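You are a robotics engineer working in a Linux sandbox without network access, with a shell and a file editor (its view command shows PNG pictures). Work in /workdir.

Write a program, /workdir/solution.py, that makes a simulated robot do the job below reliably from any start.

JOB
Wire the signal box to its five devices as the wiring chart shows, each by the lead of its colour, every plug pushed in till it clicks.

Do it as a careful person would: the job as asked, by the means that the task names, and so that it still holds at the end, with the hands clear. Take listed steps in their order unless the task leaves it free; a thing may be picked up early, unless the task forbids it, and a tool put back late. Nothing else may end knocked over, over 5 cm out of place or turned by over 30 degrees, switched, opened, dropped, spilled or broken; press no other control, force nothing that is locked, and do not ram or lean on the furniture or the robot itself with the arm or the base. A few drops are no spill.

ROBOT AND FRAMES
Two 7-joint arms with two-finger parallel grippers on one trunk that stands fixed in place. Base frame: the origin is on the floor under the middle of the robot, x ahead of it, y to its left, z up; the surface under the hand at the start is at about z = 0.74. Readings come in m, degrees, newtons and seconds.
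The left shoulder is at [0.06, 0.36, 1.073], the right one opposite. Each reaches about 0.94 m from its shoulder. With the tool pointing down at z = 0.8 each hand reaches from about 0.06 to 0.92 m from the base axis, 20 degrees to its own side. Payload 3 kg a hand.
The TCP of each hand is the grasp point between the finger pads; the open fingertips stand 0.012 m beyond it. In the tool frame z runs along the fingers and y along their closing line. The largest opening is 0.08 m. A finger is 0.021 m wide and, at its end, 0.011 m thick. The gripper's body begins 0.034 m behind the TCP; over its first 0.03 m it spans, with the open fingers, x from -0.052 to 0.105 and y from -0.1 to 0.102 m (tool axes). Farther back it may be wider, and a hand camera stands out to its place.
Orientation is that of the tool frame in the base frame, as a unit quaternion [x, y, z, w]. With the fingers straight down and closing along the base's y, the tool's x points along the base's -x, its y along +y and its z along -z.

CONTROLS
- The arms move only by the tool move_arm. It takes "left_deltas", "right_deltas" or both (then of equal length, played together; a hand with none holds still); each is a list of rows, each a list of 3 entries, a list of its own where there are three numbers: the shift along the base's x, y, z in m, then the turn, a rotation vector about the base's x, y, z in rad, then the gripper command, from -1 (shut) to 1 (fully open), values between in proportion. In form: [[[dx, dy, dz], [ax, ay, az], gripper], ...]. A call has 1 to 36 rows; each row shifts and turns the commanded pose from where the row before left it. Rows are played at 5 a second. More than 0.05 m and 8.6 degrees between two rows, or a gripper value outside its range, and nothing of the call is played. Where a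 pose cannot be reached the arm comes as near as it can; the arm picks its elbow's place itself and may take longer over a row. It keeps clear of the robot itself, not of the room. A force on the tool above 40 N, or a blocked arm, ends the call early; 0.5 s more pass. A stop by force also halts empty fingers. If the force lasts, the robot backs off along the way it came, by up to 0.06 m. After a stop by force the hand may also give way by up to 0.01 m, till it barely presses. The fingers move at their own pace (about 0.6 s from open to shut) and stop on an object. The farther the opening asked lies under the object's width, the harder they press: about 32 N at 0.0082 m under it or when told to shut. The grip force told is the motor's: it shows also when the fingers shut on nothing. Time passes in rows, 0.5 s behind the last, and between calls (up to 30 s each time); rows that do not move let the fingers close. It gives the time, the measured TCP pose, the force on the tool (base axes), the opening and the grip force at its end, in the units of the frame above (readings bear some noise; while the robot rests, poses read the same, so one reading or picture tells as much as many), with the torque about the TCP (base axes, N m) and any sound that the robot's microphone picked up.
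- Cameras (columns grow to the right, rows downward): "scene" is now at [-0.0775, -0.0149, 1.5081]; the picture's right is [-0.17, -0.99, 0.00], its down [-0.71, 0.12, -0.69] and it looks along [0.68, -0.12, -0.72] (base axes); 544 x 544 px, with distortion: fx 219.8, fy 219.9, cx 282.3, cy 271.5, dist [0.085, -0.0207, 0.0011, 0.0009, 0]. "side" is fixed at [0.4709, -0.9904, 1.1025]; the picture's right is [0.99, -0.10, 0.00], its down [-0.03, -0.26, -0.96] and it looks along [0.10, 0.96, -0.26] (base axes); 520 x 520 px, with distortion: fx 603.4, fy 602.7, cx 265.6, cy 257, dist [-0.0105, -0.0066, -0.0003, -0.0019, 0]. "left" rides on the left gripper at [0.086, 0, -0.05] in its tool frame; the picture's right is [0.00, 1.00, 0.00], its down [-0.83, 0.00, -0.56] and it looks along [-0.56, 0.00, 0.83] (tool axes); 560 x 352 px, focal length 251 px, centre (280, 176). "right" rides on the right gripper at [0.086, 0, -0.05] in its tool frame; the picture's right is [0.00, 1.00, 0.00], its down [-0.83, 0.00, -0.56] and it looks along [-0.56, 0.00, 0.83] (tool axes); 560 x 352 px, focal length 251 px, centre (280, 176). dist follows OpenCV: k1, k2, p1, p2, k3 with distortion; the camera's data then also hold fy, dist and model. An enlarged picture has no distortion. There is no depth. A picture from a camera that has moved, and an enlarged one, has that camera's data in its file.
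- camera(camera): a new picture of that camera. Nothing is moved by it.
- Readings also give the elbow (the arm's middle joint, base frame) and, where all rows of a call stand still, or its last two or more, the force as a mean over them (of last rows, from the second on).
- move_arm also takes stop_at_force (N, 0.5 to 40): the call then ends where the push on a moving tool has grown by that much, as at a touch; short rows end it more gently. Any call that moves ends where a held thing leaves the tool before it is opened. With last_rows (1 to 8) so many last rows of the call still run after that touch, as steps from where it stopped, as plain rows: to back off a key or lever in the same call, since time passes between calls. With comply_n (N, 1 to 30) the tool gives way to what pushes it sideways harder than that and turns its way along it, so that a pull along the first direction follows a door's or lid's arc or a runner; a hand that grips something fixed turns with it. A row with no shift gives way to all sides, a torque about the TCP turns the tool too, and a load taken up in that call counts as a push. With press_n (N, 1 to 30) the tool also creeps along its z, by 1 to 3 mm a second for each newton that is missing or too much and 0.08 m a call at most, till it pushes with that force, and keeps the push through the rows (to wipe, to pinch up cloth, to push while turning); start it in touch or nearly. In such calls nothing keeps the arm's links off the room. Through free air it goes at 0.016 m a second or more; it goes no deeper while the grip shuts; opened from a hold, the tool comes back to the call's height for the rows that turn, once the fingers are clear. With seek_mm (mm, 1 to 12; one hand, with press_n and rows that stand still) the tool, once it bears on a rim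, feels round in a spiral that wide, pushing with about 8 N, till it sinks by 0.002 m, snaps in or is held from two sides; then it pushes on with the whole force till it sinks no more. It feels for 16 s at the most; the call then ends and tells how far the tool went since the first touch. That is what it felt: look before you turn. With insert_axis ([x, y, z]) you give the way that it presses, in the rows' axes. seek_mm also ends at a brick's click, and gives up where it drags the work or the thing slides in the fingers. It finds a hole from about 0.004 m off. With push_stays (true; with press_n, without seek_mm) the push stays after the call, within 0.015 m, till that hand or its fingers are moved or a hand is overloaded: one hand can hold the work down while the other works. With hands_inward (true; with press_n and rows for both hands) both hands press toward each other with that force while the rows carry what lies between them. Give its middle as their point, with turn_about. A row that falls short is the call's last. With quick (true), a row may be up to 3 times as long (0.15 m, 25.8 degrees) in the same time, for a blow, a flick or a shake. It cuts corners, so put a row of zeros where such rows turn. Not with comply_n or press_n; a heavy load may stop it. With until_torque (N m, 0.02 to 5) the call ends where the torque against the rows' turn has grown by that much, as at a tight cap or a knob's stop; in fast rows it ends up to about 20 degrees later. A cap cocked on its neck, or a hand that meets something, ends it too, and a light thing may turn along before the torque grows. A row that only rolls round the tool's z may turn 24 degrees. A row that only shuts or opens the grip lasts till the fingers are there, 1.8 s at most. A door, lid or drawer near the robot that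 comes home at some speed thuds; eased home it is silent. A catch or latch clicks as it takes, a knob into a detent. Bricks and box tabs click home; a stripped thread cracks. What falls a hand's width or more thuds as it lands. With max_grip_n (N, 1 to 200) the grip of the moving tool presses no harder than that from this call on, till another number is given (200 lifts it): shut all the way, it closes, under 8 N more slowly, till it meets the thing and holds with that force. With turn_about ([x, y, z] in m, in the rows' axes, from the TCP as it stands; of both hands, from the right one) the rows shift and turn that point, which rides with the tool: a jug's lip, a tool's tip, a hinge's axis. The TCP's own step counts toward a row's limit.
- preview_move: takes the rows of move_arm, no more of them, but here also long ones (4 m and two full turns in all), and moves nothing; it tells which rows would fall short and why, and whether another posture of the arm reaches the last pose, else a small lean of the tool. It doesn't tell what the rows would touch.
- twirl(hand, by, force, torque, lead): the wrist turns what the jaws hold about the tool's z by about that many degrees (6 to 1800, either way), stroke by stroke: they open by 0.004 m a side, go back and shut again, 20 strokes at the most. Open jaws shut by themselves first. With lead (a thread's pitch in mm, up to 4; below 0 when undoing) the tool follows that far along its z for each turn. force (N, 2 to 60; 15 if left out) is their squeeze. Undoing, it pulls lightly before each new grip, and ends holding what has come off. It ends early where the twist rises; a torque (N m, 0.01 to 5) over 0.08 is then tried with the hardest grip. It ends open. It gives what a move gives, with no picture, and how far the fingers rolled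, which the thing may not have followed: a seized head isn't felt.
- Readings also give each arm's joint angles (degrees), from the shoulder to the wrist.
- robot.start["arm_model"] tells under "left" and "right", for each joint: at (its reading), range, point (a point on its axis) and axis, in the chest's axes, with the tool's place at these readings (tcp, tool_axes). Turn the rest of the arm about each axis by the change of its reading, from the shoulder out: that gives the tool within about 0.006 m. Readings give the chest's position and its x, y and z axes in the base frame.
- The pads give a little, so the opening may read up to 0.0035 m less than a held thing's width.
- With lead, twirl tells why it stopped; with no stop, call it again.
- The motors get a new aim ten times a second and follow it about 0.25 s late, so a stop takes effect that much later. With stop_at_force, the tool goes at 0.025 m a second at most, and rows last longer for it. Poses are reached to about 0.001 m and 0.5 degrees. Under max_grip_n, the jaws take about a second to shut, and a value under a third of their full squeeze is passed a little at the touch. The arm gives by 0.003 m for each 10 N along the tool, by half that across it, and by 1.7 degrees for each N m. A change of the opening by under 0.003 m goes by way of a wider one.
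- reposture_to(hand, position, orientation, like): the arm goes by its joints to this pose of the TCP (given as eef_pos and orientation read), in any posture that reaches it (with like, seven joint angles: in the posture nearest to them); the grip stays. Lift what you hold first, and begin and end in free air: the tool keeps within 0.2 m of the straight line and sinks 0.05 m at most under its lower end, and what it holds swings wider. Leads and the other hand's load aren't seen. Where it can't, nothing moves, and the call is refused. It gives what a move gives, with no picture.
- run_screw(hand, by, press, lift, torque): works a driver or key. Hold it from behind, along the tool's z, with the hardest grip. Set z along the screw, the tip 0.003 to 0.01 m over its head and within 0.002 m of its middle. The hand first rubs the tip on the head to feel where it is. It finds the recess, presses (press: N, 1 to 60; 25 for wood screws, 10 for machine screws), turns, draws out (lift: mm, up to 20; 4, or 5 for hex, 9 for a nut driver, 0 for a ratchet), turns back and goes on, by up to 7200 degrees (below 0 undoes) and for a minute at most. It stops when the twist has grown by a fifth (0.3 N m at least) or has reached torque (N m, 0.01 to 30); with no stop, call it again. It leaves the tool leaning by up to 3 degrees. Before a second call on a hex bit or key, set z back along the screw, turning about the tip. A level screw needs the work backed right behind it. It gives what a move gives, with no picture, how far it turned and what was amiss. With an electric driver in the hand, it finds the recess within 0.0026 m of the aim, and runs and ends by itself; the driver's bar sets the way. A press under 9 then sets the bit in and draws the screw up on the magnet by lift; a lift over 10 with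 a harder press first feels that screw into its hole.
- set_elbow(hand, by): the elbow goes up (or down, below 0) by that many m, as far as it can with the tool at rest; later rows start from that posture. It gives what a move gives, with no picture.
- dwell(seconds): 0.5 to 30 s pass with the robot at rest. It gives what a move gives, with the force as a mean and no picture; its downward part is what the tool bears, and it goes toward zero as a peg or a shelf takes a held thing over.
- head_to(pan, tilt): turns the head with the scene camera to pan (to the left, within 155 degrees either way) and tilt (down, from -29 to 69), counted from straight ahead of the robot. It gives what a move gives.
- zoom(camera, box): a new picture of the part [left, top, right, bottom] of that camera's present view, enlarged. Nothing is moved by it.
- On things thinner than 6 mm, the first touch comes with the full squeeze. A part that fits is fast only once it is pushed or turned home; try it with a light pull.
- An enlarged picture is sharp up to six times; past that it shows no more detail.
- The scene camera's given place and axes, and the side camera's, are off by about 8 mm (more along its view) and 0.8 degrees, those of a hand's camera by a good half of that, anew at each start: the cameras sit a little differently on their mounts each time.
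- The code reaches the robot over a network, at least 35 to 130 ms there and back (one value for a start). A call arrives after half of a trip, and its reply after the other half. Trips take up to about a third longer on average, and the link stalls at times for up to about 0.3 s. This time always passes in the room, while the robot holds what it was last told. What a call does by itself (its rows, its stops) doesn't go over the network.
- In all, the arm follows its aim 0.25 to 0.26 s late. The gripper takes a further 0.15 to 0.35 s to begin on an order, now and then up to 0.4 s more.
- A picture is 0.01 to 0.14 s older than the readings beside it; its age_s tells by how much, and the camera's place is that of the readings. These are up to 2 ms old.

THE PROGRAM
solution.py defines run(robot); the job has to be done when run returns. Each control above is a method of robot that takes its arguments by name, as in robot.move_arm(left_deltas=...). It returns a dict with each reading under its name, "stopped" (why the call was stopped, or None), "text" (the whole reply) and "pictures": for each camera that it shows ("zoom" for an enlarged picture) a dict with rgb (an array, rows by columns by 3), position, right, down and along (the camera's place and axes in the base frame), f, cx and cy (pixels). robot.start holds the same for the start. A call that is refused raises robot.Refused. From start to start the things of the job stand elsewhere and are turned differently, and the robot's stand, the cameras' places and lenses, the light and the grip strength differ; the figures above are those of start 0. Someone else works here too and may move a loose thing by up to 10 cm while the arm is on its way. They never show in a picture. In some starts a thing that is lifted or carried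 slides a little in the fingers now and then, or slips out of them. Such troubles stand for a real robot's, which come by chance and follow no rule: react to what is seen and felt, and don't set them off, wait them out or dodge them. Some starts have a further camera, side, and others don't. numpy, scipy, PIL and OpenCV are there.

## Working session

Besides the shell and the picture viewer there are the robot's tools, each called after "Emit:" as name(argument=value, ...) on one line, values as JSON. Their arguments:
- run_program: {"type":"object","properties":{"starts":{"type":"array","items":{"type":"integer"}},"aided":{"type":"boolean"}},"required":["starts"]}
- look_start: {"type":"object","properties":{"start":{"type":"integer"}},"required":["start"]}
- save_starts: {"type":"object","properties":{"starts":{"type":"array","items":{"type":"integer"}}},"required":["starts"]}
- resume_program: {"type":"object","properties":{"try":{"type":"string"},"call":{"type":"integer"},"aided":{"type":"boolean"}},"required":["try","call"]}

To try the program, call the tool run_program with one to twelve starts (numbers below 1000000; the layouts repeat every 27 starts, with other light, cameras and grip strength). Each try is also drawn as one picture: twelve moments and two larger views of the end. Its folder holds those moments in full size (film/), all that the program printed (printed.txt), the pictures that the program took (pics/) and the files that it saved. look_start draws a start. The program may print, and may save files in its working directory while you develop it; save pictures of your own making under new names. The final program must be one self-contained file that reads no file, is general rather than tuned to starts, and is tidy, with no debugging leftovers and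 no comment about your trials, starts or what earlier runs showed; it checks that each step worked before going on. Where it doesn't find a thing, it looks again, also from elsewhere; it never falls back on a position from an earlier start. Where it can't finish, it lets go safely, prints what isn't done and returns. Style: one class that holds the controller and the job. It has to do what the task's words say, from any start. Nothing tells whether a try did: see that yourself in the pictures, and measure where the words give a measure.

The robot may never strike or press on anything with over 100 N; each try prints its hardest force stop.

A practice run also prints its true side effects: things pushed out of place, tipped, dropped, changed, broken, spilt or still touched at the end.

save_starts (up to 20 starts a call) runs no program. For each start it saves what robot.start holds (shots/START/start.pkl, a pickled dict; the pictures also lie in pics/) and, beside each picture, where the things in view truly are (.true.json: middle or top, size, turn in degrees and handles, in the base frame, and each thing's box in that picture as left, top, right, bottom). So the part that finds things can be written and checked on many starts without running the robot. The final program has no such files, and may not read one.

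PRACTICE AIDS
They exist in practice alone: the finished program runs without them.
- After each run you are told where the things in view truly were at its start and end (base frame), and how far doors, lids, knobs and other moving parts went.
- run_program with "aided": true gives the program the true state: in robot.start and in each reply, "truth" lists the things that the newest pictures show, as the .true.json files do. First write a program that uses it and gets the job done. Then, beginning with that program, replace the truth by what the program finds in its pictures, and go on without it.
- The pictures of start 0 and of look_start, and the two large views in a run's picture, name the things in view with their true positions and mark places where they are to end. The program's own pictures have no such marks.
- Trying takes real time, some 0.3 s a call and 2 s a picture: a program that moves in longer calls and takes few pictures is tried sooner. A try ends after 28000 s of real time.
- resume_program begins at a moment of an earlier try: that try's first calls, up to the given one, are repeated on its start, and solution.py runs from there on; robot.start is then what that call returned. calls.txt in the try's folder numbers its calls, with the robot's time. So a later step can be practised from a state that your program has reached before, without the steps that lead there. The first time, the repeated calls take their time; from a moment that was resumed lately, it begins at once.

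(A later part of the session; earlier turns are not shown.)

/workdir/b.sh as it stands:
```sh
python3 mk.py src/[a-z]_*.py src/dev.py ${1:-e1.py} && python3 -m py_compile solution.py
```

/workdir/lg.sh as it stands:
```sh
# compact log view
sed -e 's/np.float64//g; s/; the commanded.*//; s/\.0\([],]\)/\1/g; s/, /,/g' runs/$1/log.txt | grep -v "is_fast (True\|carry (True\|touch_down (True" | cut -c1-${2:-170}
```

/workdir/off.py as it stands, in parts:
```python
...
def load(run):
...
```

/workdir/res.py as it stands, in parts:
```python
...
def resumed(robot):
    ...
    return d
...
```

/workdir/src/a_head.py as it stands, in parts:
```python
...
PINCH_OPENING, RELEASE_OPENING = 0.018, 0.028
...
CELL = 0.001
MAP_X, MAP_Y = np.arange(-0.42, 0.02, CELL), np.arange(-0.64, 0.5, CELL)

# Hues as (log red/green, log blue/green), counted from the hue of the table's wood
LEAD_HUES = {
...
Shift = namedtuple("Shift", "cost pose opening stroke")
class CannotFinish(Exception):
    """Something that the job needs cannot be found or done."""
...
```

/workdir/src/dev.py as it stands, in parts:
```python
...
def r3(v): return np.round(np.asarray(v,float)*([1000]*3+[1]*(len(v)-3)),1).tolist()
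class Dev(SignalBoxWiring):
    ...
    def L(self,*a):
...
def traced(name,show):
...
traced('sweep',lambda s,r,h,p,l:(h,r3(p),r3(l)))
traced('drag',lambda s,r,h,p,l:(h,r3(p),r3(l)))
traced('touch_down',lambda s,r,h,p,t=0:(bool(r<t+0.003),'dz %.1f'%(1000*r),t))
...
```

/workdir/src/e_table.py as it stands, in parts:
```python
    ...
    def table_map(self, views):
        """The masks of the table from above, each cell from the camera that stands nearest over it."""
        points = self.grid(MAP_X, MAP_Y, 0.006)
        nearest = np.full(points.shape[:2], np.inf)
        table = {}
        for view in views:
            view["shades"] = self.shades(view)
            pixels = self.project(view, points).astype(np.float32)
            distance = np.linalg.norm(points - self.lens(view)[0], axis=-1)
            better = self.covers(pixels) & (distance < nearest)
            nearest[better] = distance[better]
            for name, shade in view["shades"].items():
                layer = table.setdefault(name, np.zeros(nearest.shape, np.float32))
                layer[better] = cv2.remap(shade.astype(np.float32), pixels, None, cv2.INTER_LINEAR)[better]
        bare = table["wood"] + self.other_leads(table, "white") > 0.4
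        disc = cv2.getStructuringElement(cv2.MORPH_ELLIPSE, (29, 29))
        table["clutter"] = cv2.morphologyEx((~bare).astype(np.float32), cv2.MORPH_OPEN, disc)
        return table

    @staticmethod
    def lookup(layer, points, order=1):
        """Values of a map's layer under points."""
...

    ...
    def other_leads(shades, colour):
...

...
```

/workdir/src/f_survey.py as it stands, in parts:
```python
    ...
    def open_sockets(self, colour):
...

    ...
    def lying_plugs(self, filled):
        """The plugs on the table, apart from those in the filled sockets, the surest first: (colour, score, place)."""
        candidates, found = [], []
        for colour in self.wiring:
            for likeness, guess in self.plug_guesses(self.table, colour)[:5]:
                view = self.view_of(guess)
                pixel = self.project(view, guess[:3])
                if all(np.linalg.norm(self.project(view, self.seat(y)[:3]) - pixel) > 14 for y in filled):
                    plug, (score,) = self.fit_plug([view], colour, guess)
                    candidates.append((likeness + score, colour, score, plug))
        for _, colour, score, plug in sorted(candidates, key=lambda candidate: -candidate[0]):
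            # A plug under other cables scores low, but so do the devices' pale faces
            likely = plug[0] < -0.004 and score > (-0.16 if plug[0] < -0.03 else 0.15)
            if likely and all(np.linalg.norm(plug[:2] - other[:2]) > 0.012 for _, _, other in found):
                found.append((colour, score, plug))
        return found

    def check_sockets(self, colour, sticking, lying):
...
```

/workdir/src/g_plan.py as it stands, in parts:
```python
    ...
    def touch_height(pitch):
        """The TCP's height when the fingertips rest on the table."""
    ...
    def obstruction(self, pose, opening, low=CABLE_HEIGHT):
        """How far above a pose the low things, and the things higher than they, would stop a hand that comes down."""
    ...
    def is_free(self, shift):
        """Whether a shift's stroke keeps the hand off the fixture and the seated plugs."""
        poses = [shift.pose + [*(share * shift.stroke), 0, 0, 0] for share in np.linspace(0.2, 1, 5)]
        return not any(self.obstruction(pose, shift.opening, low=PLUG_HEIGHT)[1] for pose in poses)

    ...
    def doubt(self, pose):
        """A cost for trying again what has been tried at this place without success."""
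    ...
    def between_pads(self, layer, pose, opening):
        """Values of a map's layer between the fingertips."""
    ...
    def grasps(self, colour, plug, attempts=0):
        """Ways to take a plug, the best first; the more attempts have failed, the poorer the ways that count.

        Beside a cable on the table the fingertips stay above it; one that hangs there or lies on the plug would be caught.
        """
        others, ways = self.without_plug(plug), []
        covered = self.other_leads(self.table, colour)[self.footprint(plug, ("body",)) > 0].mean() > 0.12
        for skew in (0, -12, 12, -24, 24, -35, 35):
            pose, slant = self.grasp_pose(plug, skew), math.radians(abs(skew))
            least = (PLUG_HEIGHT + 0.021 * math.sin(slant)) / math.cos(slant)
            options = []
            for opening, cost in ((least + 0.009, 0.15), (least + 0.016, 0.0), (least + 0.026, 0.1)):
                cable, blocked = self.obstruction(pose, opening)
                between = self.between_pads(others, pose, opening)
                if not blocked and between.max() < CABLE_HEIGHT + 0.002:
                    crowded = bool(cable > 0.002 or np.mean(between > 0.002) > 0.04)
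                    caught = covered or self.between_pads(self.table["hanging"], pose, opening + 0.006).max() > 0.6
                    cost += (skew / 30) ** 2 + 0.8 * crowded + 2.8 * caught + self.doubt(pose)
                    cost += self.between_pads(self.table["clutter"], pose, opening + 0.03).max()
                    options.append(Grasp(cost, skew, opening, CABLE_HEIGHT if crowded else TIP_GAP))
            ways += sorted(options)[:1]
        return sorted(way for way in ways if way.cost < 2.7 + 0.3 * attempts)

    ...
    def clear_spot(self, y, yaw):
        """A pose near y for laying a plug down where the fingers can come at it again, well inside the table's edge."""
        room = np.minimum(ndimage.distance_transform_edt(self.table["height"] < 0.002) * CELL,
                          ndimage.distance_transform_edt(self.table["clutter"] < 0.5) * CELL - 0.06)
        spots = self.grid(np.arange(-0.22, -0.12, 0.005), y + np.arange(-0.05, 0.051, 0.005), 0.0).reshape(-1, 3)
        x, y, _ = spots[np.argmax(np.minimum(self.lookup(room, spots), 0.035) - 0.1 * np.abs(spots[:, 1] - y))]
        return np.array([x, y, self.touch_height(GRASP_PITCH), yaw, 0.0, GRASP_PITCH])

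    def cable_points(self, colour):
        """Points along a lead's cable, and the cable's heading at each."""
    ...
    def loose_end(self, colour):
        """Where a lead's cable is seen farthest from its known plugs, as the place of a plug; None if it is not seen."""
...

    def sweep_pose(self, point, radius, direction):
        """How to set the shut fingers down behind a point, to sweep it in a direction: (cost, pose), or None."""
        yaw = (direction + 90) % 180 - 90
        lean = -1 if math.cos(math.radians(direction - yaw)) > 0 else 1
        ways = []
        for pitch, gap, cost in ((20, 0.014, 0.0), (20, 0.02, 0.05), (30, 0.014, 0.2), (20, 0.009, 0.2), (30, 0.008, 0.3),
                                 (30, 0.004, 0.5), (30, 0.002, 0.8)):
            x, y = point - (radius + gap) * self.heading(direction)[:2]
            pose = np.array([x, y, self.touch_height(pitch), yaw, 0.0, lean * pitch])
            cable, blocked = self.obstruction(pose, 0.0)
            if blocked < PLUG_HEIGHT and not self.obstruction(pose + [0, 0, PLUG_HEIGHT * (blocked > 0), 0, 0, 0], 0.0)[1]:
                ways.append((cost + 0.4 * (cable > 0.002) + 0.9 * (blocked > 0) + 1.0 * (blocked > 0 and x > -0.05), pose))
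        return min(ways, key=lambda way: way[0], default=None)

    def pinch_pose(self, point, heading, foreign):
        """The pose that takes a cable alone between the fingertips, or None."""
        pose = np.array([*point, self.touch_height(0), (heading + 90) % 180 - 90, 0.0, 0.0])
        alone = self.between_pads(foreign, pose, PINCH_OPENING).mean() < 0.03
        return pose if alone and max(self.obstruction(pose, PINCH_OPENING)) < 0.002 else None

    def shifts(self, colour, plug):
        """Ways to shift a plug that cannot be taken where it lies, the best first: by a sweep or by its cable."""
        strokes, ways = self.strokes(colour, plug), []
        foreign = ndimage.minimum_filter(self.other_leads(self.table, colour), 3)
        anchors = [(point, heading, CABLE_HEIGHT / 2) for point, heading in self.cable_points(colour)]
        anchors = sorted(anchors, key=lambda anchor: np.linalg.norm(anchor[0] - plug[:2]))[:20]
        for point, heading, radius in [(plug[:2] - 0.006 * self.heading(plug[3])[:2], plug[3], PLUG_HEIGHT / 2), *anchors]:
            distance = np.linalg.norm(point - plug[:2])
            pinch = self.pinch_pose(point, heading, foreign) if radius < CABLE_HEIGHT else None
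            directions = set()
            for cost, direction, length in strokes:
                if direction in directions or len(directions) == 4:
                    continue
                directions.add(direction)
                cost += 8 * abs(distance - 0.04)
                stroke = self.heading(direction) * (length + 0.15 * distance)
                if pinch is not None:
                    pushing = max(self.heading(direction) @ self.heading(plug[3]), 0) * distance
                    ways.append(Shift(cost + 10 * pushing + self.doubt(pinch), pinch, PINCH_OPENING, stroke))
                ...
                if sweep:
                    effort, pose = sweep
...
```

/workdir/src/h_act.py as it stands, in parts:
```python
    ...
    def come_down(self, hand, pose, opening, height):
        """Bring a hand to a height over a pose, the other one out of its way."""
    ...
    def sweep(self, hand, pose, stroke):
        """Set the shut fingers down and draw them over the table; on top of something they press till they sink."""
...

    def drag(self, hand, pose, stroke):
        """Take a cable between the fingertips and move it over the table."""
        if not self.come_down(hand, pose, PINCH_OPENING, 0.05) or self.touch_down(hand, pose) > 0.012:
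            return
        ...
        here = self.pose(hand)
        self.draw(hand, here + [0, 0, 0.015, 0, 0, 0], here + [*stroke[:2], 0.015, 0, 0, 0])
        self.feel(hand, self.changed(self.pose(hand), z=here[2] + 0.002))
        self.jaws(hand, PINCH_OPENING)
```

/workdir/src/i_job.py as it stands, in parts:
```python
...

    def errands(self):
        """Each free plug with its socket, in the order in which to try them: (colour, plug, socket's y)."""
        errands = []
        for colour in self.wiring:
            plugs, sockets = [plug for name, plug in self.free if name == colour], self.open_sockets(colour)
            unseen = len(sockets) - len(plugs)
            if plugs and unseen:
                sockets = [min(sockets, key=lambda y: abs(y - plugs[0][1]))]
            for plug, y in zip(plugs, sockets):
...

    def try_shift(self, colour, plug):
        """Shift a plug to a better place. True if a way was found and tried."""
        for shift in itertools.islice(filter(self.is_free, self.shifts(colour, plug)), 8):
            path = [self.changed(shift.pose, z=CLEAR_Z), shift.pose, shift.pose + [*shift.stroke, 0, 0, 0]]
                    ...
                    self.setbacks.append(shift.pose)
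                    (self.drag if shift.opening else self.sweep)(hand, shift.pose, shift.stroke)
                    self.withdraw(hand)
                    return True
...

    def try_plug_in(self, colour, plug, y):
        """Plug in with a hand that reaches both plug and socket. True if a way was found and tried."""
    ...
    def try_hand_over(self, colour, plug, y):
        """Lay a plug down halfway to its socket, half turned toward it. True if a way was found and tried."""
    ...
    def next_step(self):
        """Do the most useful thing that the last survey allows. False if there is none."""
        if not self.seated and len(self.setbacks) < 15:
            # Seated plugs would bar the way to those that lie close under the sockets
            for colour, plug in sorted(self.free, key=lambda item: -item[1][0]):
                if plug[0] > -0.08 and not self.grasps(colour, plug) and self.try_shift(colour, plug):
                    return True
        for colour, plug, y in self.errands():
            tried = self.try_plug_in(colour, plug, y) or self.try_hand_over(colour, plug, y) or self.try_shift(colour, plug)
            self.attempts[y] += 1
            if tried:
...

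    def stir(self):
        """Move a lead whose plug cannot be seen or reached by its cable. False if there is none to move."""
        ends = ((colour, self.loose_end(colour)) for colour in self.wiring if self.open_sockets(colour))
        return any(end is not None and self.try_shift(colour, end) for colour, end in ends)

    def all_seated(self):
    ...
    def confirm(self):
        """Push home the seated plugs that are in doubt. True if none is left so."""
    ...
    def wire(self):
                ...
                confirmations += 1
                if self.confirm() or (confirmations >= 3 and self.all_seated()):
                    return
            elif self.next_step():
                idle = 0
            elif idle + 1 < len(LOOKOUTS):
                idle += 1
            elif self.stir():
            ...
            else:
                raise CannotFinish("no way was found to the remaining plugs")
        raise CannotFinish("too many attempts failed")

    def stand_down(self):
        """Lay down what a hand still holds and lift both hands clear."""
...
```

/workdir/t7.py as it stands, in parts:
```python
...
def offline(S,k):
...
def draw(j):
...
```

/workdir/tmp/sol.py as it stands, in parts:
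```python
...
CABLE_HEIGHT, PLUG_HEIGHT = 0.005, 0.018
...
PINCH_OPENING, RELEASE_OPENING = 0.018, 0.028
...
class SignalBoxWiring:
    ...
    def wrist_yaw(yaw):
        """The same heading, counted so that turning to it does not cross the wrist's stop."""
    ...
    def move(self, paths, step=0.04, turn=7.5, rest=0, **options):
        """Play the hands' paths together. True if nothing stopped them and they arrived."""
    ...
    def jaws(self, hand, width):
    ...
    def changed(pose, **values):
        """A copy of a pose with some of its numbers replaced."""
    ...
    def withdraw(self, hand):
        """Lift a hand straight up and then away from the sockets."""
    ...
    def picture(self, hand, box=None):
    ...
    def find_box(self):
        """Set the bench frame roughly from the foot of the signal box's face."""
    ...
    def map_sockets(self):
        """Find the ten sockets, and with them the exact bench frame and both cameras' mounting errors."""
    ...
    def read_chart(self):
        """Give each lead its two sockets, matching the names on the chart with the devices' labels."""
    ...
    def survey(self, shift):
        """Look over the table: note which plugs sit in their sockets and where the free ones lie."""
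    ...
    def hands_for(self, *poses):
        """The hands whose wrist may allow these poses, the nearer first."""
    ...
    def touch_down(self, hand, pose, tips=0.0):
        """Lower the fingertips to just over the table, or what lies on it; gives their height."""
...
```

View /workdir/tmp/a.png

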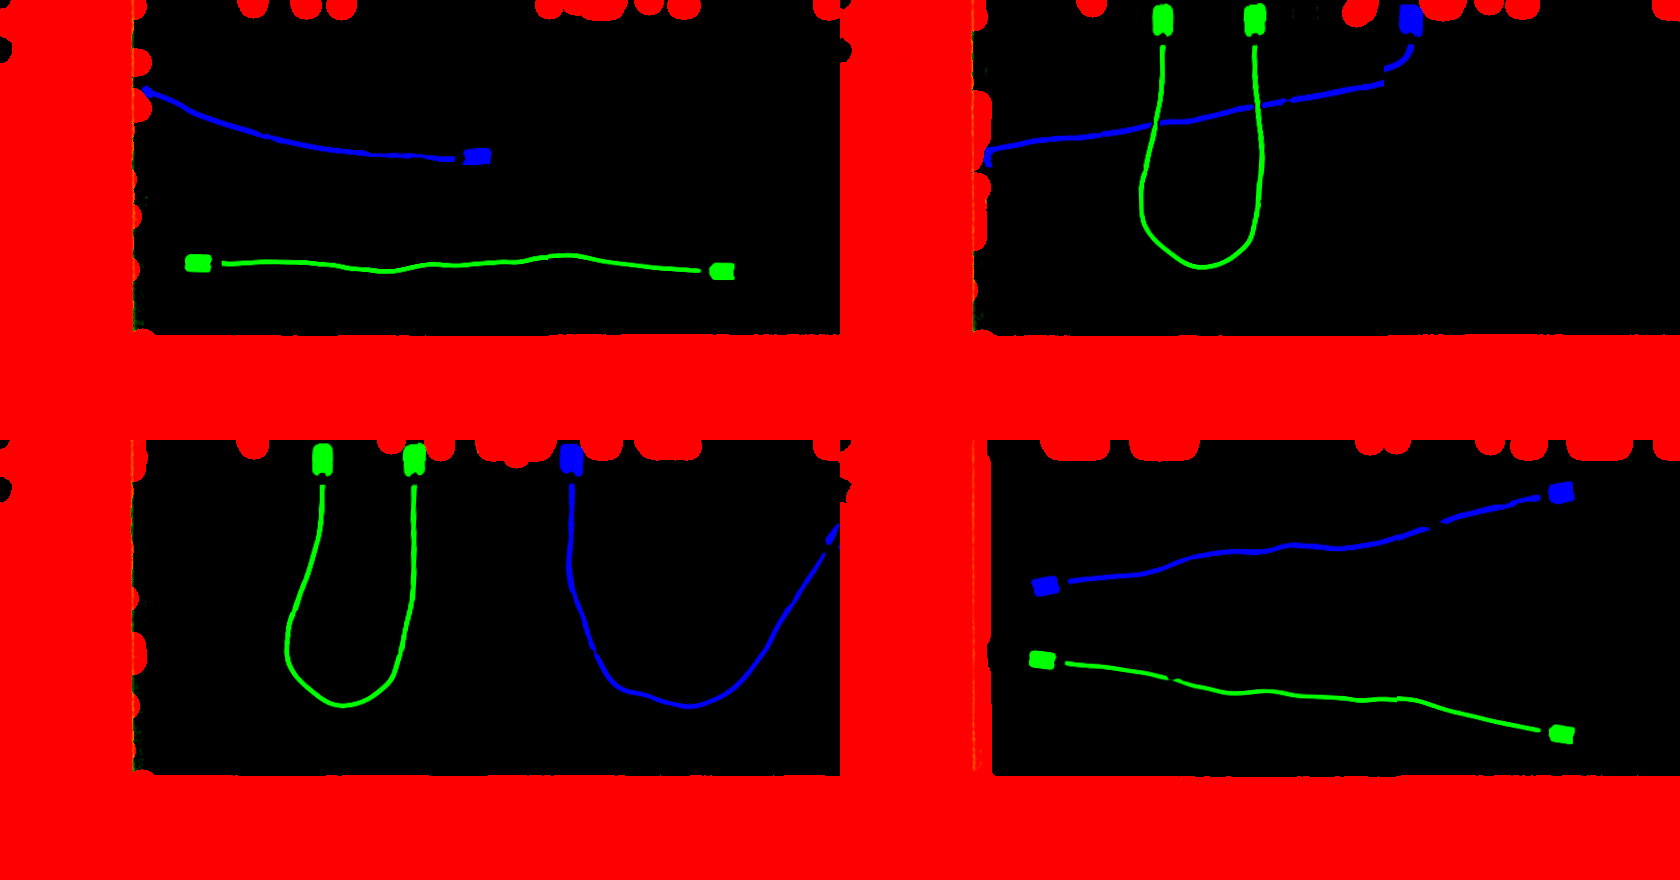

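```bash
cd /workdir && python3 - <<'E'
import re
def sub(f,a,b):
    s=open(f).read(); assert s.count(a)==1,(f,a,s.count(a)); open(f,'w').write(s.replace(a,b))
# planning
sub('src/g_plan.py','''        """Ways to take a plug, the best first; the more attempts have failed, the poorer the ways that count.

        Beside a cable on the table the fingertips stay above it; one that hangs there or lies on the plug would be caught.
        """''','''        """Ways to take a plug, the best first; at every other attempt, ever poorer ways count too.

        The fingertips stay above a cable that lies beside the plug; one that hangs there or lies on it would be caught.
        """''')
sub('src/g_plan.py','way.cost < 2.7 + 0.3 * attempts)','way.cost < 2.7 + 0.3 * attempts * (attempts % 2))')
sub('src/g_plan.py','''        room = np.minimum(ndimage.distance_transform_edt(self.table["height"] < 0.002) * CELL,
                          ndimage.distance_transform_edt(self.table["clutter"] < 0.5) * CELL - 0.06)
''','''        room = np.minimum(ndimage.distance_transform_edt(self.table["height"] < 0.002) * CELL, self.table["inside"] - 0.06)
''')
sub('src/g_plan.py','''    def pinch_pose(self, point, heading, foreign):
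        """The pose that takes a cable alone between the fingertips, or None."""
        pose = np.array([*point, self.touch_height(0), (heading + 90) % 180 - 90, 0.0, 0.0])
''','''    def pinch_pose(self, point, yaw, foreign):
        """The pose that takes a cable alone between the fingertips, or None."""
        pose = np.array([*point, self.touch_height(0), yaw, 0.0, 0.0])
''')
sub('src/g_plan.py','self.pinch_pose(point, heading, foreign) if radius','self.pinch_pose(point, (heading + 90) % 180 - 90, foreign) if radius')
sub('src/g_plan.py','''        foreign = ndimage.minimum_filter(self.other_leads(self.table, colour), 3)
        anchors''','''        foreign = self.foreign_map(colour)
        anchors''')
sub('src/g_plan.py','''    def sweep_pose(self''','''    def foreign_map(self, colour):
        """Where other leads than this one lie."""
        return ndimage.minimum_filter(self.other_leads(self.table, colour), 3)

    def sweep_pose(self''')
s=open('src/g_plan.py').read()
s=s.rstrip('\n')+'''

    def retrievals(self, colour):
        """Ways to lift a lead back by its cable where that runs over the table's edge, the best first."""
        points, foreign, ways = self.cable_points(colour), self.foreign_map(colour), []
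        edge = min((point for point, _ in points), key=lambda point: self.lookup(self.table["inside"], [point]), default=None)
        if edge is None or self.lookup(self.table["inside"], [edge]) > 0.03:
            return ways
        for point, heading in points:
            distance = np.linalg.norm(point - edge)
            if 0.015 < distance < 0.1:
                # Heading for the edge, the hand has its camera over the table
                outward = heading if self.heading(heading)[:2] @ (edge - point) > 0 else heading + 180
                inward = TABLE_MIDDLE - point
                stroke = np.array([*(0.18 * inward / np.linalg.norm(inward)), 0.15])
                for yaw, cost in ((outward, 0.0), (outward + 180, 1.0)):
                    pose = self.pinch_pose(point, self.wrist_yaw(yaw), foreign)
                    if pose is not None:
                        ways.append(Shift(cost + 20 * abs(distance - 0.025) + self.doubt(pose), pose, PINCH_OPENING, stroke))
        return sorted(ways, key=lambda way: way.cost)

'''
open('src/g_plan.py','w').write(s)
sub('src/a_head.py','''np.arange(-0.64, 0.5, CELL)
''','''np.arange(-0.64, 0.5, CELL)
TABLE_MIDDLE = np.array([-0.2, -0.04])
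''')
sub('src/e_table.py','''cv2.MORPH_OPEN, disc)
''','''cv2.MORPH_OPEN, disc)
        table["inside"] = ndimage.distance_transform_edt((table["clutter"] < 0.5) | (MAP_X > -0.04)[:, None]) * CELL
''')
sub('src/e_table.py','''        """The masks of the table from above, each cell from the camera that stands nearest over it."""''',
'''        """The masks of the table from above, each cell from the camera that stands nearest over it.

        Clutter is what is neither bare table nor lead; "inside" is the distance from it and from the table's edge.
        """''')
# drag with a lift
sub('src/h_act.py','''        """Take a cable between the fingertips and move it over the table."""''','''        """Take a cable between the fingertips, lift it by the stroke's height and move it over the table."""''')
sub('src/h_act.py','''        self.draw(hand, here + [0, 0, 0.015, 0, 0, 0], here + [*stroke[:2], 0.015, 0, 0, 0])
''','''        lift = max(stroke[2], 0.015)
        self.draw(hand, here + [0, 0, lift, 0, 0, 0], here + [*(stroke[:2] / 3), lift, 0, 0, 0],
                  here + [*stroke[:2], 0.015, 0, 0, 0])
''')
# job
sub('src/i_job.py','''    def try_shift(self, colour, plug):
        """Shift a plug to a better place. True if a way was found and tried."""
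        for shift in itertools.islice(filter(self.is_free, self.shifts(colour, plug)), 8):''','''    def try_shift(self, shifts):
        """Make the first of some shifts that a hand can. True if there was one."""
        for shift in itertools.islice(filter(self.is_free, shifts), 8):''')
sub('src/i_job.py','''        if not self.seated and len(self.setbacks) < 15:''','''        for colour in self.wiring:
            if self.unseen(colour) and self.attempts[colour] < 3 and self.try_shift(self.retrievals(colour)):
                self.attempts[colour] += 1
                return True
        if not self.seated and len(self.setbacks) < 15:''')
sub('src/i_job.py','and self.try_shift(colour, plug):','and self.try_shift(self.shifts(colour, plug)):')
sub('src/i_job.py','''            tried = self.try_plug_in(colour, plug, y) or self.try_hand_over(colour, plug, y) or self.try_shift(colour, plug)
''','''            tried = (self.try_plug_in(colour, plug, y) or self.try_hand_over(colour, plug, y)
                     or self.try_shift(self.shifts(colour, plug)))
''')
sub('src/i_job.py','''        ends = ((colour, self.loose_end(colour)) for colour in self.wiring if self.open_sockets(colour))
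        return any(end is not None and self.try_shift(colour, end) for colour, end in ends)
''','''        for colour in filter(self.open_sockets, self.wiring):
            end = self.loose_end(colour)
            if end is not None and self.try_shift(self.retrievals(colour) + self.shifts(colour, end)):
                return True
        return False
''')
sub('src/i_job.py','''    def errands(self):''','''    def unseen(self, colour):
        """How many of a lead's plugs are neither seated nor seen on the table."""
        return len(self.open_sockets(colour)) - sum(name == colour for name, _ in self.free)

    def errands(self):''')
sub('src/i_job.py','''            unseen = len(sockets) - len(plugs)
''','''            unseen = self.unseen(colour)
''')
sub('src/i_job.py','''            else:
                raise CannotFinish("no way was found to the remaining plugs")
        raise CannotFinish("too many attempts failed")
''','''            else:
                break
        self.confirm()
        if not self.all_seated():
            raise CannotFinish("the remaining plugs could not be found, reached or pushed in")
''')
# two plugs cannot share a boot
sub('src/f_survey.py','''            if likely and all(np.linalg.norm(plug[:2] - other[:2]) > 0.012 for _, _, other in found):
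                found.append((colour, score, plug))
        return found
''','''            if likely and not any(self.overlap(plug, other) for _, _, other in found):
                found.append((colour, score, plug))
        return found

    def overlap(self, plug, other):
        """Whether two places would give two plugs the same body or the same boot."""
        bodies = plug[:3] - other[:3]
        boots = bodies - 0.018 * (self.heading(plug[3]) - self.heading(other[3]))
        return np.linalg.norm(bodies) < 0.012 or np.linalg.norm(boots) < 0.006
''')
E
cat > t18.py <<'E'
from off import *
from t7 import offline
from dev_r3 import r3
S=load('025_start94')
for k in (37,40,43,46,68,70,72,74,76):
    j=offline(S,k)
    print(k,[(c,r3(p)[:2]) for c,p in j.free if c=='red'],j.unseen('red'),[(round(w.cost,2),r3(w.pose),r3(w.stroke),j.is_free(w)) for w in j.retrievals('red')[:2]])
E
echo "import numpy as np
def r3(v): return np.round(np.asarray(v,float)*([1000]*3+[1]*(len(v)-3)),0).astype(int).tolist()" > dev_r3.py; python3 t18.py; cat res.py e1.py; grep -n "camera\|zoom" runs/025_start94/calls.txt | sed -n 36,42p | cut -c1-120
```

```text
37 [('red', [-142, 14]), ('red', [-138, 144])] 0 []
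40 [('red', [-141, 14])] 1 []
43 [('red', [-139, 25])] 1 []
46 [('red', [-118, 28])] 1 []
68 [] 1 [(np.float64(0.1), [-126, 324, 12, 101, 0, 0], [-36, -176, 150], True), (np.float64(0.11), [-128, 335, 12, 102, 0, 0], [-34, -177, 150], True)]
70 [] 1 [(np.float64(0.08), [-125, 329, 12, 100, 0, 0], [-36, -176, 150], True), (np.float64(0.29), [-123, 318, 12, 104, 0, 0], [-38, -176, 150], True)]
72 [] 1 [(np.float64(0.07), [-126, 322, 12, 102, 0, 0], [-36, -176, 150], True), (np.float64(0.27), [-123, 305, 12, 97, 0, 0], [-39, -176, 150], True)]
74 [('red', [-61, 36])] 0 [(np.float64(0.09), [-125, 337, 12, 107, 0, 0], [-35, -177, 150], True), (np.float64(0.25), [-122, 326, 12, 103, 0, 0], [-37, -176, 150], True)]
76 [] 1 [(np.float64(0.03), [-124, 314, 12, 102, 0, 0], [-38, -176, 150], True), (np.float64(0.28), [-122, 301, 12, 92, 0, 0], [-40, -175, 150], True)]
# res.py run time exp.py : builds solution.py for a resume at the last call ending <= time
import sys,pickle,subprocess
run,t,exp=sys.argv[1],float(sys.argv[2]),sys.argv[3]
calls=[l.split() for l in open(f'runs/{run}/calls.txt') if l[0].isdigit()]
c=[c for c in calls if float(c[1])<=t+0.01][-1]
S=[s for s in pickle.load(open(f'runs/{run}/shots.pkl','rb')) if s['clock']<=t+0.01]
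J0=pickle.load(open('shots/0/start.pkl','rb'))
open('tmp/st.py','w').write(f'''
STATE=pickle.loads({pickle.dumps(S[-1]['state'])!r}); LOC=pickle.loads({pickle.dumps(S[-1].get('loc'))!r})
def resumed(robot):
    d=Dev(robot)
    for k,v in STATE.items(): setattr(d,k,v)
    for h in SIDE: d.grip[h]=-1.0 if d.reading[h+'_finger_force']>5 else 2*d.opening(h)/0.08-1
    return d
def truth(d,hand,colour):
    d.reading=dict(d.reading); r=d.robot.camera(camera=hand); p=d.pose(hand)
    T=[t for t in r['truth'] if t['name']==colour+' plug'] if isinstance(r['truth'],list) else [t for t in r['truth']['things'] if t['name']==colour+' plug']
    if not T: return None
    t=min(T,key=lambda t:np.linalg.norm((np.array(t['centre'])-d.origin)@d.axes-p[:3]))
    return r3((np.array(t['centre'])-d.origin)@d.axes),t.get('yaw'),t.get('tilt')
''')
subprocess.run(f'python3 mk.py src/[a-z]_*.py src/dev.py tmp/st.py {exp}',shell=True)
print('call',c)
def run(robot):
    d=Dev(robot)
    try: d.run()
    except Exception: traceback.print_exc()
    print('seated',len(d.seated),'clock',d.reading['clock'],'real',round(time.time()-d.t0),'face',d.origin.round(4))
142:142 268.8 s zoom
147:147 281.0 s zoom
167:167 324.8 s zoom
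168:168 324.9 s zoom
173:173 338.0 s zoom
194:194 381.7 s zoom
195:195 381.7 s zoom
```

```bash
cd /workdir && python3 - <<'E'
def sub(f,a,b):
    s=open(f).read(); assert s.count(a)==1,(f,a,s.count(a)); open(f,'w').write(s.replace(a,b))
sub('src/g_plan.py','''    def pinch_pose(self, point, yaw, foreign):''','''    def pinch_pose(self, point, yaw, opening, foreign):''')
sub('src/g_plan.py','''        alone = self.between_pads(foreign, pose, PINCH_OPENING).mean() < 0.03
        return pose if alone and max(self.obstruction(pose, PINCH_OPENING)) < 0.002 else None''','''        alone = self.between_pads(foreign, pose, opening).mean() < 0.03
        return pose if alone and max(self.obstruction(pose, opening)) < 0.002 else None''')
sub('src/g_plan.py','''            pinch = self.pinch_pose(point, (heading + 90) % 180 - 90, foreign) if radius < CABLE_HEIGHT else None
''','''            pinch = None
            if radius < CABLE_HEIGHT:
                pinch = self.pinch_pose(point, (heading + 90) % 180 - 90, PINCH_OPENING, foreign)
''')
sub('src/g_plan.py','''            if 0.015 < distance < 0.1:''','''            if 0.008 < distance < 0.1:''')
sub('src/g_plan.py','''                for yaw, cost in ((outward, 0.0), (outward + 180, 1.0)):
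                    pose = self.pinch_pose(point, self.wrist_yaw(yaw), foreign)
                    if pose is not None:
                        ways.append(Shift(cost + 20 * abs(distance - 0.025) + self.doubt(pose), pose, PINCH_OPENING, stroke))
''','''                for skew in (0, -20, 20, -40, 40, 180):
                    pose = self.pinch_pose(point, self.wrist_yaw(outward + skew), RELEASE_OPENING, foreign)
                    if pose is not None:
                        cost = abs(skew) / 100 + 20 * abs(distance - 0.025) + self.doubt(pose)
                        ways.append(Shift(cost, pose, RELEASE_OPENING, stroke))
''')
sub('src/h_act.py','''    def drag(self, hand, pose, stroke):''','''    def drag(self, hand, pose, opening, stroke):''')
sub('src/h_act.py','''self.come_down(hand, pose, PINCH_OPENING, 0.05)''','''self.come_down(hand, pose, opening, 0.05)''')
sub('src/h_act.py','''        self.jaws(hand, PINCH_OPENING)''','''        self.jaws(hand, opening)''')
sub('src/i_job.py','''                    (self.drag if shift.opening else self.sweep)(hand, shift.pose, shift.stroke)
''','''                    if shift.opening:
                        self.drag(hand, shift.pose, shift.opening, shift.stroke)
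                    else:
                        self.sweep(hand, shift.pose, shift.stroke)
''')
sub('src/dev.py',"traced('drag',lambda s,r,h,p,l:","traced('drag',lambda s,r,h,p,o,l:")
E
python3 t18.py | cut -c1-200
cat > x8.py <<'E'
def run(robot):
    d=resumed(robot)
    d.find_box=d.map_sockets=d.read_chart=lambda:None
    try: d.run()
    except Exception: traceback.print_exc()
    print('seated',len(d.seated),'clock',d.reading['clock'],'real',round(time.time()-d.t0))
E
python3 res.py 025_start94 382 x8.py
```

```text
37 [('red', [-142, 14]), ('red', [-138, 144])] 0 [(np.float64(0.32), [-72, 325, 12, 91, 0, 0], [-60, -170, 150], False), (np.float64(0.48), [-69, 332, 12, 91, 0, 0], [-60, -170, 150], False)]
40 [('red', [-141, 14])] 1 [(np.float64(0.31), [-71, 327, 12, 91, 0, 0], [-60, -170, 150], False), (np.float64(0.51), [-67, 337, 12, 91, 0, 0], [-60, -170, 150], False)]
43 [('red', [-139, 25])] 1 [(np.float64(0.33), [-80, 330, 12, 87, 0, 0], [-55, -171, 150], False), (np.float64(0.64), [-89, 314, 12, 99, 0, 0], [-54, -172, 150], False)]
46 [('red', [-118, 28])] 1 [(np.float64(0.45), [-87, 319, 12, 108, 0, 0], [-54, -172, 150], False), (np.float64(0.62), [-83, 327, 12, 108, 0, 0], [-54, -172, 150], True)]
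68 [] 1 [(np.float64(0.1), [-126, 324, 12, 101, 0, 0], [-36, -176, 150], True), (np.float64(0.11), [-128, 335, 12, 102, 0, 0], [-34, -177, 150], True)]
70 [] 1 [(np.float64(0.08), [-125, 329, 12, 100, 0, 0], [-36, -176, 150], True), (np.float64(0.15), [-128, 341, 12, 108, 0, 0], [-33, -177, 150], True)]
72 [] 1 [(np.float64(0.07), [-126, 322, 12, 102, 0, 0], [-36, -176, 150], True), (np.float64(0.26), [-128, 332, 12, 100, 0, 0], [-34, -177, 150], True)]
74 [('red', [-61, 36])] 0 [(np.float64(0.09), [-125, 337, 12, 107, 0, 0], [-35, -177, 150], True), (np.float64(0.23), [-128, 344, 12, 134, 0, 0], [-33, -177, 150], True)]
76 [] 1 [(np.float64(0.03), [-124, 314, 12, 102, 0, 0], [-38, -176, 150], True), (np.float64(0.21), [-126, 326, 12, 101, 0, 0], [-36, -176, 150], True)]
call ['195', '381.7', 's', 'zoom']
```

```bash
cd /workdir && python3 - <<'E'
def sub(f,a,b):
    s=open(f).read(); assert s.count(a)==1,(f,a,s.count(a)); open(f,'w').write(s.replace(a,b))
sub('src/g_plan.py','''        poses = [shift.pose + [*(share * shift.stroke), 0, 0, 0] for share in np.linspace(0.2, 1, 5)]
''','''        poses = [shift.pose + [*(shift.stroke * [share, share, 1 - share]), 0, 0, 0] for share in np.linspace(0.2, 1, 5)]
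''')
sub('src/a_head.py','TABLE_MIDDLE = np.array([-0.2, -0.04])','OPEN_TABLE = np.array([-0.25, -0.03])')
sub('src/g_plan.py','TABLE_MIDDLE','OPEN_TABLE')
E
python3 t18.py | cut -c1-200; python3 res.py 025_start94 382 x8.py
```

```text
37 [('red', [-142, 14]), ('red', [-138, 144])] 0 [(np.float64(0.32), [-72, 325, 12, 91, 0, 0], [-81, -161, 150], True), (np.float64(0.48), [-69, 332, 12, 91, 0, 0], [-80, -161, 150], True)]
40 [('red', [-141, 14])] 1 [(np.float64(0.31), [-71, 327, 12, 91, 0, 0], [-81, -161, 150], True), (np.float64(0.51), [-67, 337, 12, 91, 0, 0], [-80, -161, 150], False)]
43 [('red', [-139, 25])] 1 [(np.float64(0.33), [-80, 330, 12, 87, 0, 0], [-77, -163, 150], True), (np.float64(0.64), [-89, 314, 12, 99, 0, 0], [-76, -163, 150], True)]
46 [('red', [-118, 28])] 1 [(np.float64(0.45), [-87, 319, 12, 108, 0, 0], [-76, -163, 150], True), (np.float64(0.62), [-83, 327, 12, 108, 0, 0], [-76, -163, 150], True)]
68 [] 1 [(np.float64(0.1), [-126, 324, 12, 101, 0, 0], [-60, -170, 150], True), (np.float64(0.11), [-128, 335, 12, 102, 0, 0], [-57, -171, 150], True)]
70 [] 1 [(np.float64(0.08), [-125, 329, 12, 100, 0, 0], [-59, -170, 150], True), (np.float64(0.15), [-128, 341, 12, 108, 0, 0], [-56, -171, 150], True)]
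72 [] 1 [(np.float64(0.07), [-126, 322, 12, 102, 0, 0], [-60, -170, 150], True), (np.float64(0.26), [-128, 332, 12, 100, 0, 0], [-58, -171, 150], True)]
74 [('red', [-61, 36])] 0 [(np.float64(0.09), [-125, 337, 12, 107, 0, 0], [-58, -170, 150], True), (np.float64(0.23), [-128, 344, 12, 134, 0, 0], [-56, -171, 150], True)]
76 [] 1 [(np.float64(0.03), [-124, 314, 12, 102, 0, 0], [-62, -169, 150], True), (np.float64(0.21), [-126, 326, 12, 101, 0, 0], [-59, -170, 150], True)]
call ['195', '381.7', 's', 'zoom']
```

Emit:
resume_program(try="025_start94", call=195, aided=true)

```text
start 94: the program ran to its end; ended at 1303 s after 438 calls; force stops 1, the hardest at 40 N; side effects: none; picture: runs/026_start94/film.png
truly, at the start (base frame, m): blue lead middle [0.68, -0.152, 0.744]; blue plug middle [0.636, 0.105, 0.749], turned 21.0 degrees; blue plug middle [0.677, -0.418, 0.748], turned -178.0 degrees; green lead middle [0.473, 0.007, 0.744]; green plug middle [0.474, 0.274, 0.748], turned -1.0 degrees; green plug middle [0.465, -0.259, 0.748], turned 179.0 degrees; red lead middle [0.621, -0.005, 0.745]; red plug middle [0.574, 0.257, 0.748], turned -169.0 degrees; red plug middle [0.7, -0.255, 0.749], turned 26.0 degrees; yellow lead middle [0.664, -0.077, 0.743]; yellow plug middle [0.677, 0.189, 0.749], turned -1.0 degrees; yellow plug middle [0.655, -0.344, 0.749], turned 179.0 degrees; white lead middle [0.529, -0.088, 0.744]; white plug middle [0.507, 0.177, 0.748], turned 4.0 degrees; white plug middle [0.546, -0.354, 0.748], turned -176.0 degrees; setting torch middle [0.52, 0.504, 0.803], turned -90.0 degrees
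truly, at the end (base frame, m): blue lead middle [0.582, 0.071, 0.759]; blue plug middle [0.702, 0.23, 0.78], turned -90.0 degrees; blue plug middle [0.702, -0.076, 0.78], turned -88.0 degrees; green lead middle [0.569, 0.075, 0.758]; green plug middle [0.702, 0.145, 0.779], turned -86.0 degrees; green plug middle [0.702, 0.062, 0.78], turned -90.0 degrees; red lead middle [0.642, -0.129, 0.758]; red plug middle [0.702, -0.122, 0.781], turned -94.0 degrees; red plug middle [0.702, -0.205, 0.78], turned -91.0 degrees; yellow lead middle [0.591, -0.111, 0.757]; yellow plug middle [0.702, 0.016, 0.78], turned -90.0 degrees; yellow plug middle [0.702, -0.289, 0.78], turned -92.0 degrees; white lead middle [0.592, -0.203, 0.76]; white plug middle [0.702, -0.03, 0.78], turned -89.0 degrees; white plug middle [0.703, -0.374, 0.78], turned -92.0 degrees; gold locating pin middle [0.675, 0.445, 0.769], turned -90.0 degrees
seated 10 clock 1303.3 real 1279
```

```bash
cd /workdir && sh lg.sh 026_start94 170 | grep -v "press (\|reposture\|close_look" | head -70
```

```text
 383.2 survey #0 seated 0 doubt 0 g(-251,-224,-91) g(-243,298,89) y(-84,-310,-93) y(-109,208,87) w(-172,-319,-86) w(-211,202,96) b(-41,-381,-88) b(-126,127,109) r(-32,-21
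 404.2 sweep ('right',[-60.1,-156.3,15.6,0,0,30],[-90.5,0,0])
 413.0 survey #2 seated 0 doubt 0 g(-251,-224,-91) g(-243,298,89) y(-103,-296,-57) y(-108,208,90) w(-172,-319,-86) w(-211,202,96) b(-53,-364,-60) b(-127,129,108) r(-118,-
 433.3 pick_up ([0.8,0,0.034,0.005],[-28.7,0,27.3],0.0154)
 461.1 push_home (True,(0.2597),[0.4,-0.4,2.6,-0.4,-0.3,-3.7],0.0154,[35,41,-17])
 469.7 survey #5 seated 1 doubt 0 g(-251,-224,-92) g(-243,298,89) y(-107,-299,-57) y(-108,209,91) w(-171,-319,-85) w(-211,201,96) b(-103,-202,-79) r(-79,-190,-38) r(-151,
 493.4    STOP ['feel','drag','try_shift'] 1.2 the force on the tool changed by as much as was asked
 494.6 drag ('right',[-117.4,-111.4,12,-88.3,0,0],[-48.8,0,0])
 502.8 survey #7 seated 1 doubt 0 g(-251,-223,-91) g(-243,298,89) y(-108,-298,-57) y(-108,209,90) w(-171,-318,-85) w(-211,201,96) b(-136,-194,-78) r(-106,-203,-45) r(-151
 524.1 sweep ('right',[-126.6,-132.8,14.9,30,0,20],[-54.3,-31.4,0])
 531.0 survey #9 seated 1 doubt 0 g(-251,-224,-92) g(-243,298,89) y(-124,-301,-45) y(-112,189,78) w(-172,-318,-78) w(-211,201,94) b(-173,-200,-85) r(-132,-229,-52) r(-152
 553.7 pick_up ([0.96,12,0.039,0.005],False,0.0388)
 556.7      move not ok draw {'right': [-2.7,-3.5,-9.4,-0,-0.6,0.2]}  [[76,34,-52,135,2,28,100]]
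 561.2 survey #12 seated 1 doubt 0 g(-251,-224,-91) g(-243,298,89) y(-126,-302,-47) y(-112,189,76) w(-172,-318,-79) w(-211,201,94) b(-171,-203,-87) r(-152,-236,-66) r(-15
 579.6 pick_up ([1.6,0,0.034,0.001],[-29.6,0,24],0.0154)
 616.1 push_home (True,(-0.2604),[1.6,-0.8,2,-0.6,1.5,-1.2],0.0154,[10,39,-5])
 627.2 survey #15 seated 2 doubt 0 g(-251,-223,-90) g(-243,297,89) y(-116,180,72) w(-172,-318,-78) w(-211,200,93) b(-175,-201,-97) r(-141,-246,-87) r(-152,272,84)
 642.8 touch_down (False,'dz 5.6',0)
 648.2 touch_down (False,'dz 5.5',0)
 651.1 sweep ('left',[-123.5,113.9,14.9,-60,0,20],[-28.6,49.5,0])
 658.2 survey #17 seated 2 doubt 0 g(-251,-223,-92) g(-243,298,89) y(-139,199,75) w(-172,-318,-78) w(-211,201,93) b(-165,-173,-94) r(-140,-241,-95) r(-154,277,78)
 678.2 sweep ('left',[-174,87.6,14.9,0,0,-20],[65.9,0,0])
 686.8 survey #19 seated 2 doubt 0 g(-251,-224,-92) g(-243,298,89) y(-117,196,97) w(-172,-318,-79) w(-211,201,94) b(-165,-172,-103) r(-140,-241,-98) r(-150,273,102)
 702.0 touch_down (False,'dz 9.6',0)
 707.6 touch_down (False,'dz 5.5',0)
 711.3 sweep ('left',[-94.7,99.3,14.9,30,0,20],[-69.1,-39.9,0])
 717.8 survey #21 seated 2 doubt 0 g(-251,-223,-90) g(-243,298,90) y(-117,187,83) w(-172,-318,-79) w(-211,201,93) b(-170,-184,-100) r(-140,-253,-106) r(-151,262,84)
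 737.8 pick_up ([2.8,0,0.034,0.001],[-29.4,0,23.8],0.0153)
 741.9    STOP ['draw','carry','plug_in'] 4.6 the force on the tool changed by as much as was asked
 741.9 carry (False,0.0154,[2.8,2.8,-2.4])
 748.2 lay_down ('left',[-116.3,183.1,17.4,83.1,0,25.2])
 756.6 survey #24 seated 2 doubt 2 g(-251,-224,-92) g(-243,298,89) y(-117,188,81) w(-172,-318,-79) w(-211,201,94) b(-176,-187,-96) r(-140,-254,-99) r(-151,264,82)
 773.8 pick_up ([0.16,12,0.039,0.001],[-30.4,-0,23.2],0.0153)
 796.7 push_home (True,(-0.175),[-2.2,-1.4,1.9,0.9,0,-2.2],0.0153,[30,41,-13])
 805.9 survey #27 seated 3 doubt 2 g(-251,-224,-91) g(-243,298,89) y(-118,187,75) w(-172,-318,-79) w(-211,201,93) b(-177,-188,-93) r(-153,271,90)
 824.7 pick_up ([0,0,0.034,0.001],[-31,-0,23.1],0.0152)
 862.6 push_home (True,(-0.092),[0.9,-1.3,3,0.1,0.7,-2.2],0.0152,[61,64,-30])
 870.8 survey #30 seated 4 doubt 2 g(-251,-224,-91) g(-243,299,89) y(-120,189,72) w(-172,-318,-79) w(-211,202,93) b(-180,-188,-84)
 887.8 pick_up ([0.16,-12,0.039,0.001],[-29.8,0,23.2],0.0153)
 911.6 push_home (True,(-0.3454),[-0.5,-0.5,1.5,-0.1,-0.3,-1.8],0.0153,[-9,39,1])
 925.3 survey #33 seated 5 doubt 2 g(-251,-224,-91) g(-243,298,90) y(-119,187,72) w(-213,85,90) b(-171,-190,-90)
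 942.3 pick_up ([0.15,0,0.027,0.001],[-29.4,0,23.6],0.0152)
 968.4 push_home (True,(0.0),[0.3,-0.6,1.6,-0.1,0.1,-1.9],0.0152,[58,55,-27])
 976.0 survey #36 seated 6 doubt 2 g(-251,-224,-92) g(-243,297,90) y(-120,188,71) b(-161,-187,-86)
 995.6 pick_up ([0,0,0.034,0.001],[-29.9,-0,23.5],0.0152)
1022.3 push_home (True,(0.1748),[-0.2,-1.1,0.5,0.5,0.6,-2.1],0.0152,[38,43,-18])
1033.2 survey #39 seated 7 doubt 2 g(-253,-231,-90) y(-120,189,70) b(-160,-188,-85)
1052.7 pick_up ([0,0,0.034,0.001],[-30.1,-0,22],0.0154)
1094.3 push_home (True,(0.092),[-0.4,-0.6,3,-1,-0.3,-0.6],0.0154,[68,64,-39])
1102.6 survey #42 seated 8 doubt 2 y(-120,188,71) b(-161,-188,-87)
1117.0 touch_down (False,'dz 5.2',0)
1122.7 touch_down (False,'dz 5.3',0)
1126.5 sweep ('left',[-147.1,74,14.9,30,0,20],[-72.2,-41.7,0])
1132.9 survey #44 seated 8 doubt 2 y(-157,139,45) b(-159,-194,-84)
1152.3 pick_up ([0.8,0,0.034,0.005],[-27.7,-0,27],0.0153)
1187.7 push_home (True,(0.046),[1.8,-1.4,1.6,0,1.3,-3.4],0.0153,[42,48,-14])
1195.4 survey #47 seated 9 doubt 2 b(-159,-194,-86)
1212.6 pick_up ([0.96,12,0.039,0.005],[-27.8,0,27.6],0.015)
1241.5 push_home (True,(-0.046),[-0.6,-1.2,2.3,-0.2,-0.8,-4.7],0.0153,[45,46,-20])
1250.4 survey #50 seated 10 doubt 2 
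1280.2 press_again ('yellow',(-0.26),True,False)
1303.3 press_again ('blue',(0.26),True,False)
```

```bash
cd /workdir && cat > x9.py <<'E'
def dump(d,colour,direction,far):
    """push the colour's outermost plug over an edge by its cable"""
    hd=d.heading(direction)
    plug=max((p for c,p in d.free if c==colour),key=lambda p:p[:3]@hd)
    foreign=d.foreign_map(colour)
    c=[]
    for point,heading in d.cable_points(colour):
        dist=np.linalg.norm(point-plug[:2])
        yaw=heading if d.heading(heading)@d.heading(plug[3])>0 else heading+180
        pose=d.pinch_pose(point,d.wrist_yaw(yaw),PINCH_OPENING,foreign)
        if pose is not None: c.append((abs(dist-0.11),pose))
    pose=min(c,key=lambda x:x[0])[1]
    hand=d.hands_for(pose)[0]
    d.come_down(hand,pose,PINCH_OPENING,0.05); d.touch_down(hand,pose); d.jaws(hand,0)
    here=d.pose(hand)
    if direction==90:
        up=d.changed(here,z=0.085,pitch=-35,yaw=90)
        d.move({hand:[d.changed(here,z=0.085),up,d.changed(up,y=far),d.changed(up,y=far+0.01,z=0.03)]},step=0.01,stop_at_force=6)
        d.picture(hand)
    else:
        d.move({hand:[d.changed(here,z=0.03),d.changed(here,z=0.03,x=far,yaw=d.wrist_yaw(direction)),d.changed(here,z=0.014,x=far,yaw=d.wrist_yaw(direction))]},step=0.02,stop_at_force=6)
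    d.jaws(hand,0.03); d.withdraw(hand)
    d.survey((0,0))
def get_back(d,colour):
    for i in range(3):
        if not d.unseen(colour): break
        d.L('retrieve',d.try_shift(d.retrievals(colour))); d.survey((0,0))
def run(robot):
    d=Dev(robot)
    try:
        d.find_box(); d.map_sockets(); d.read_chart(); d.survey((0,0))
        dump(d,'green',180,-0.325); get_back(d,'green')
        dump(d,'red',90,0.315); get_back(d,'red')
        dump(d,'red',90,0.315)
        if d.unseen('red'):
            for i in range(4):
                if d.seated: break
                for c,p,y in d.errands():
                    if c=='red':
                        d.try_plug_in(c,p,y) or d.try_shift(d.shifts(c,p)); d.attempts[y]+=1
                        break
                d.survey((0,0))
            get_back(d,'red')
    except Exception: traceback.print_exc()
    print('seated',len(d.seated),'clock',d.reading['clock'],'real',round(time.time()-d.t0))
E
sh b.sh x9.py
```

```text
(no output)
```

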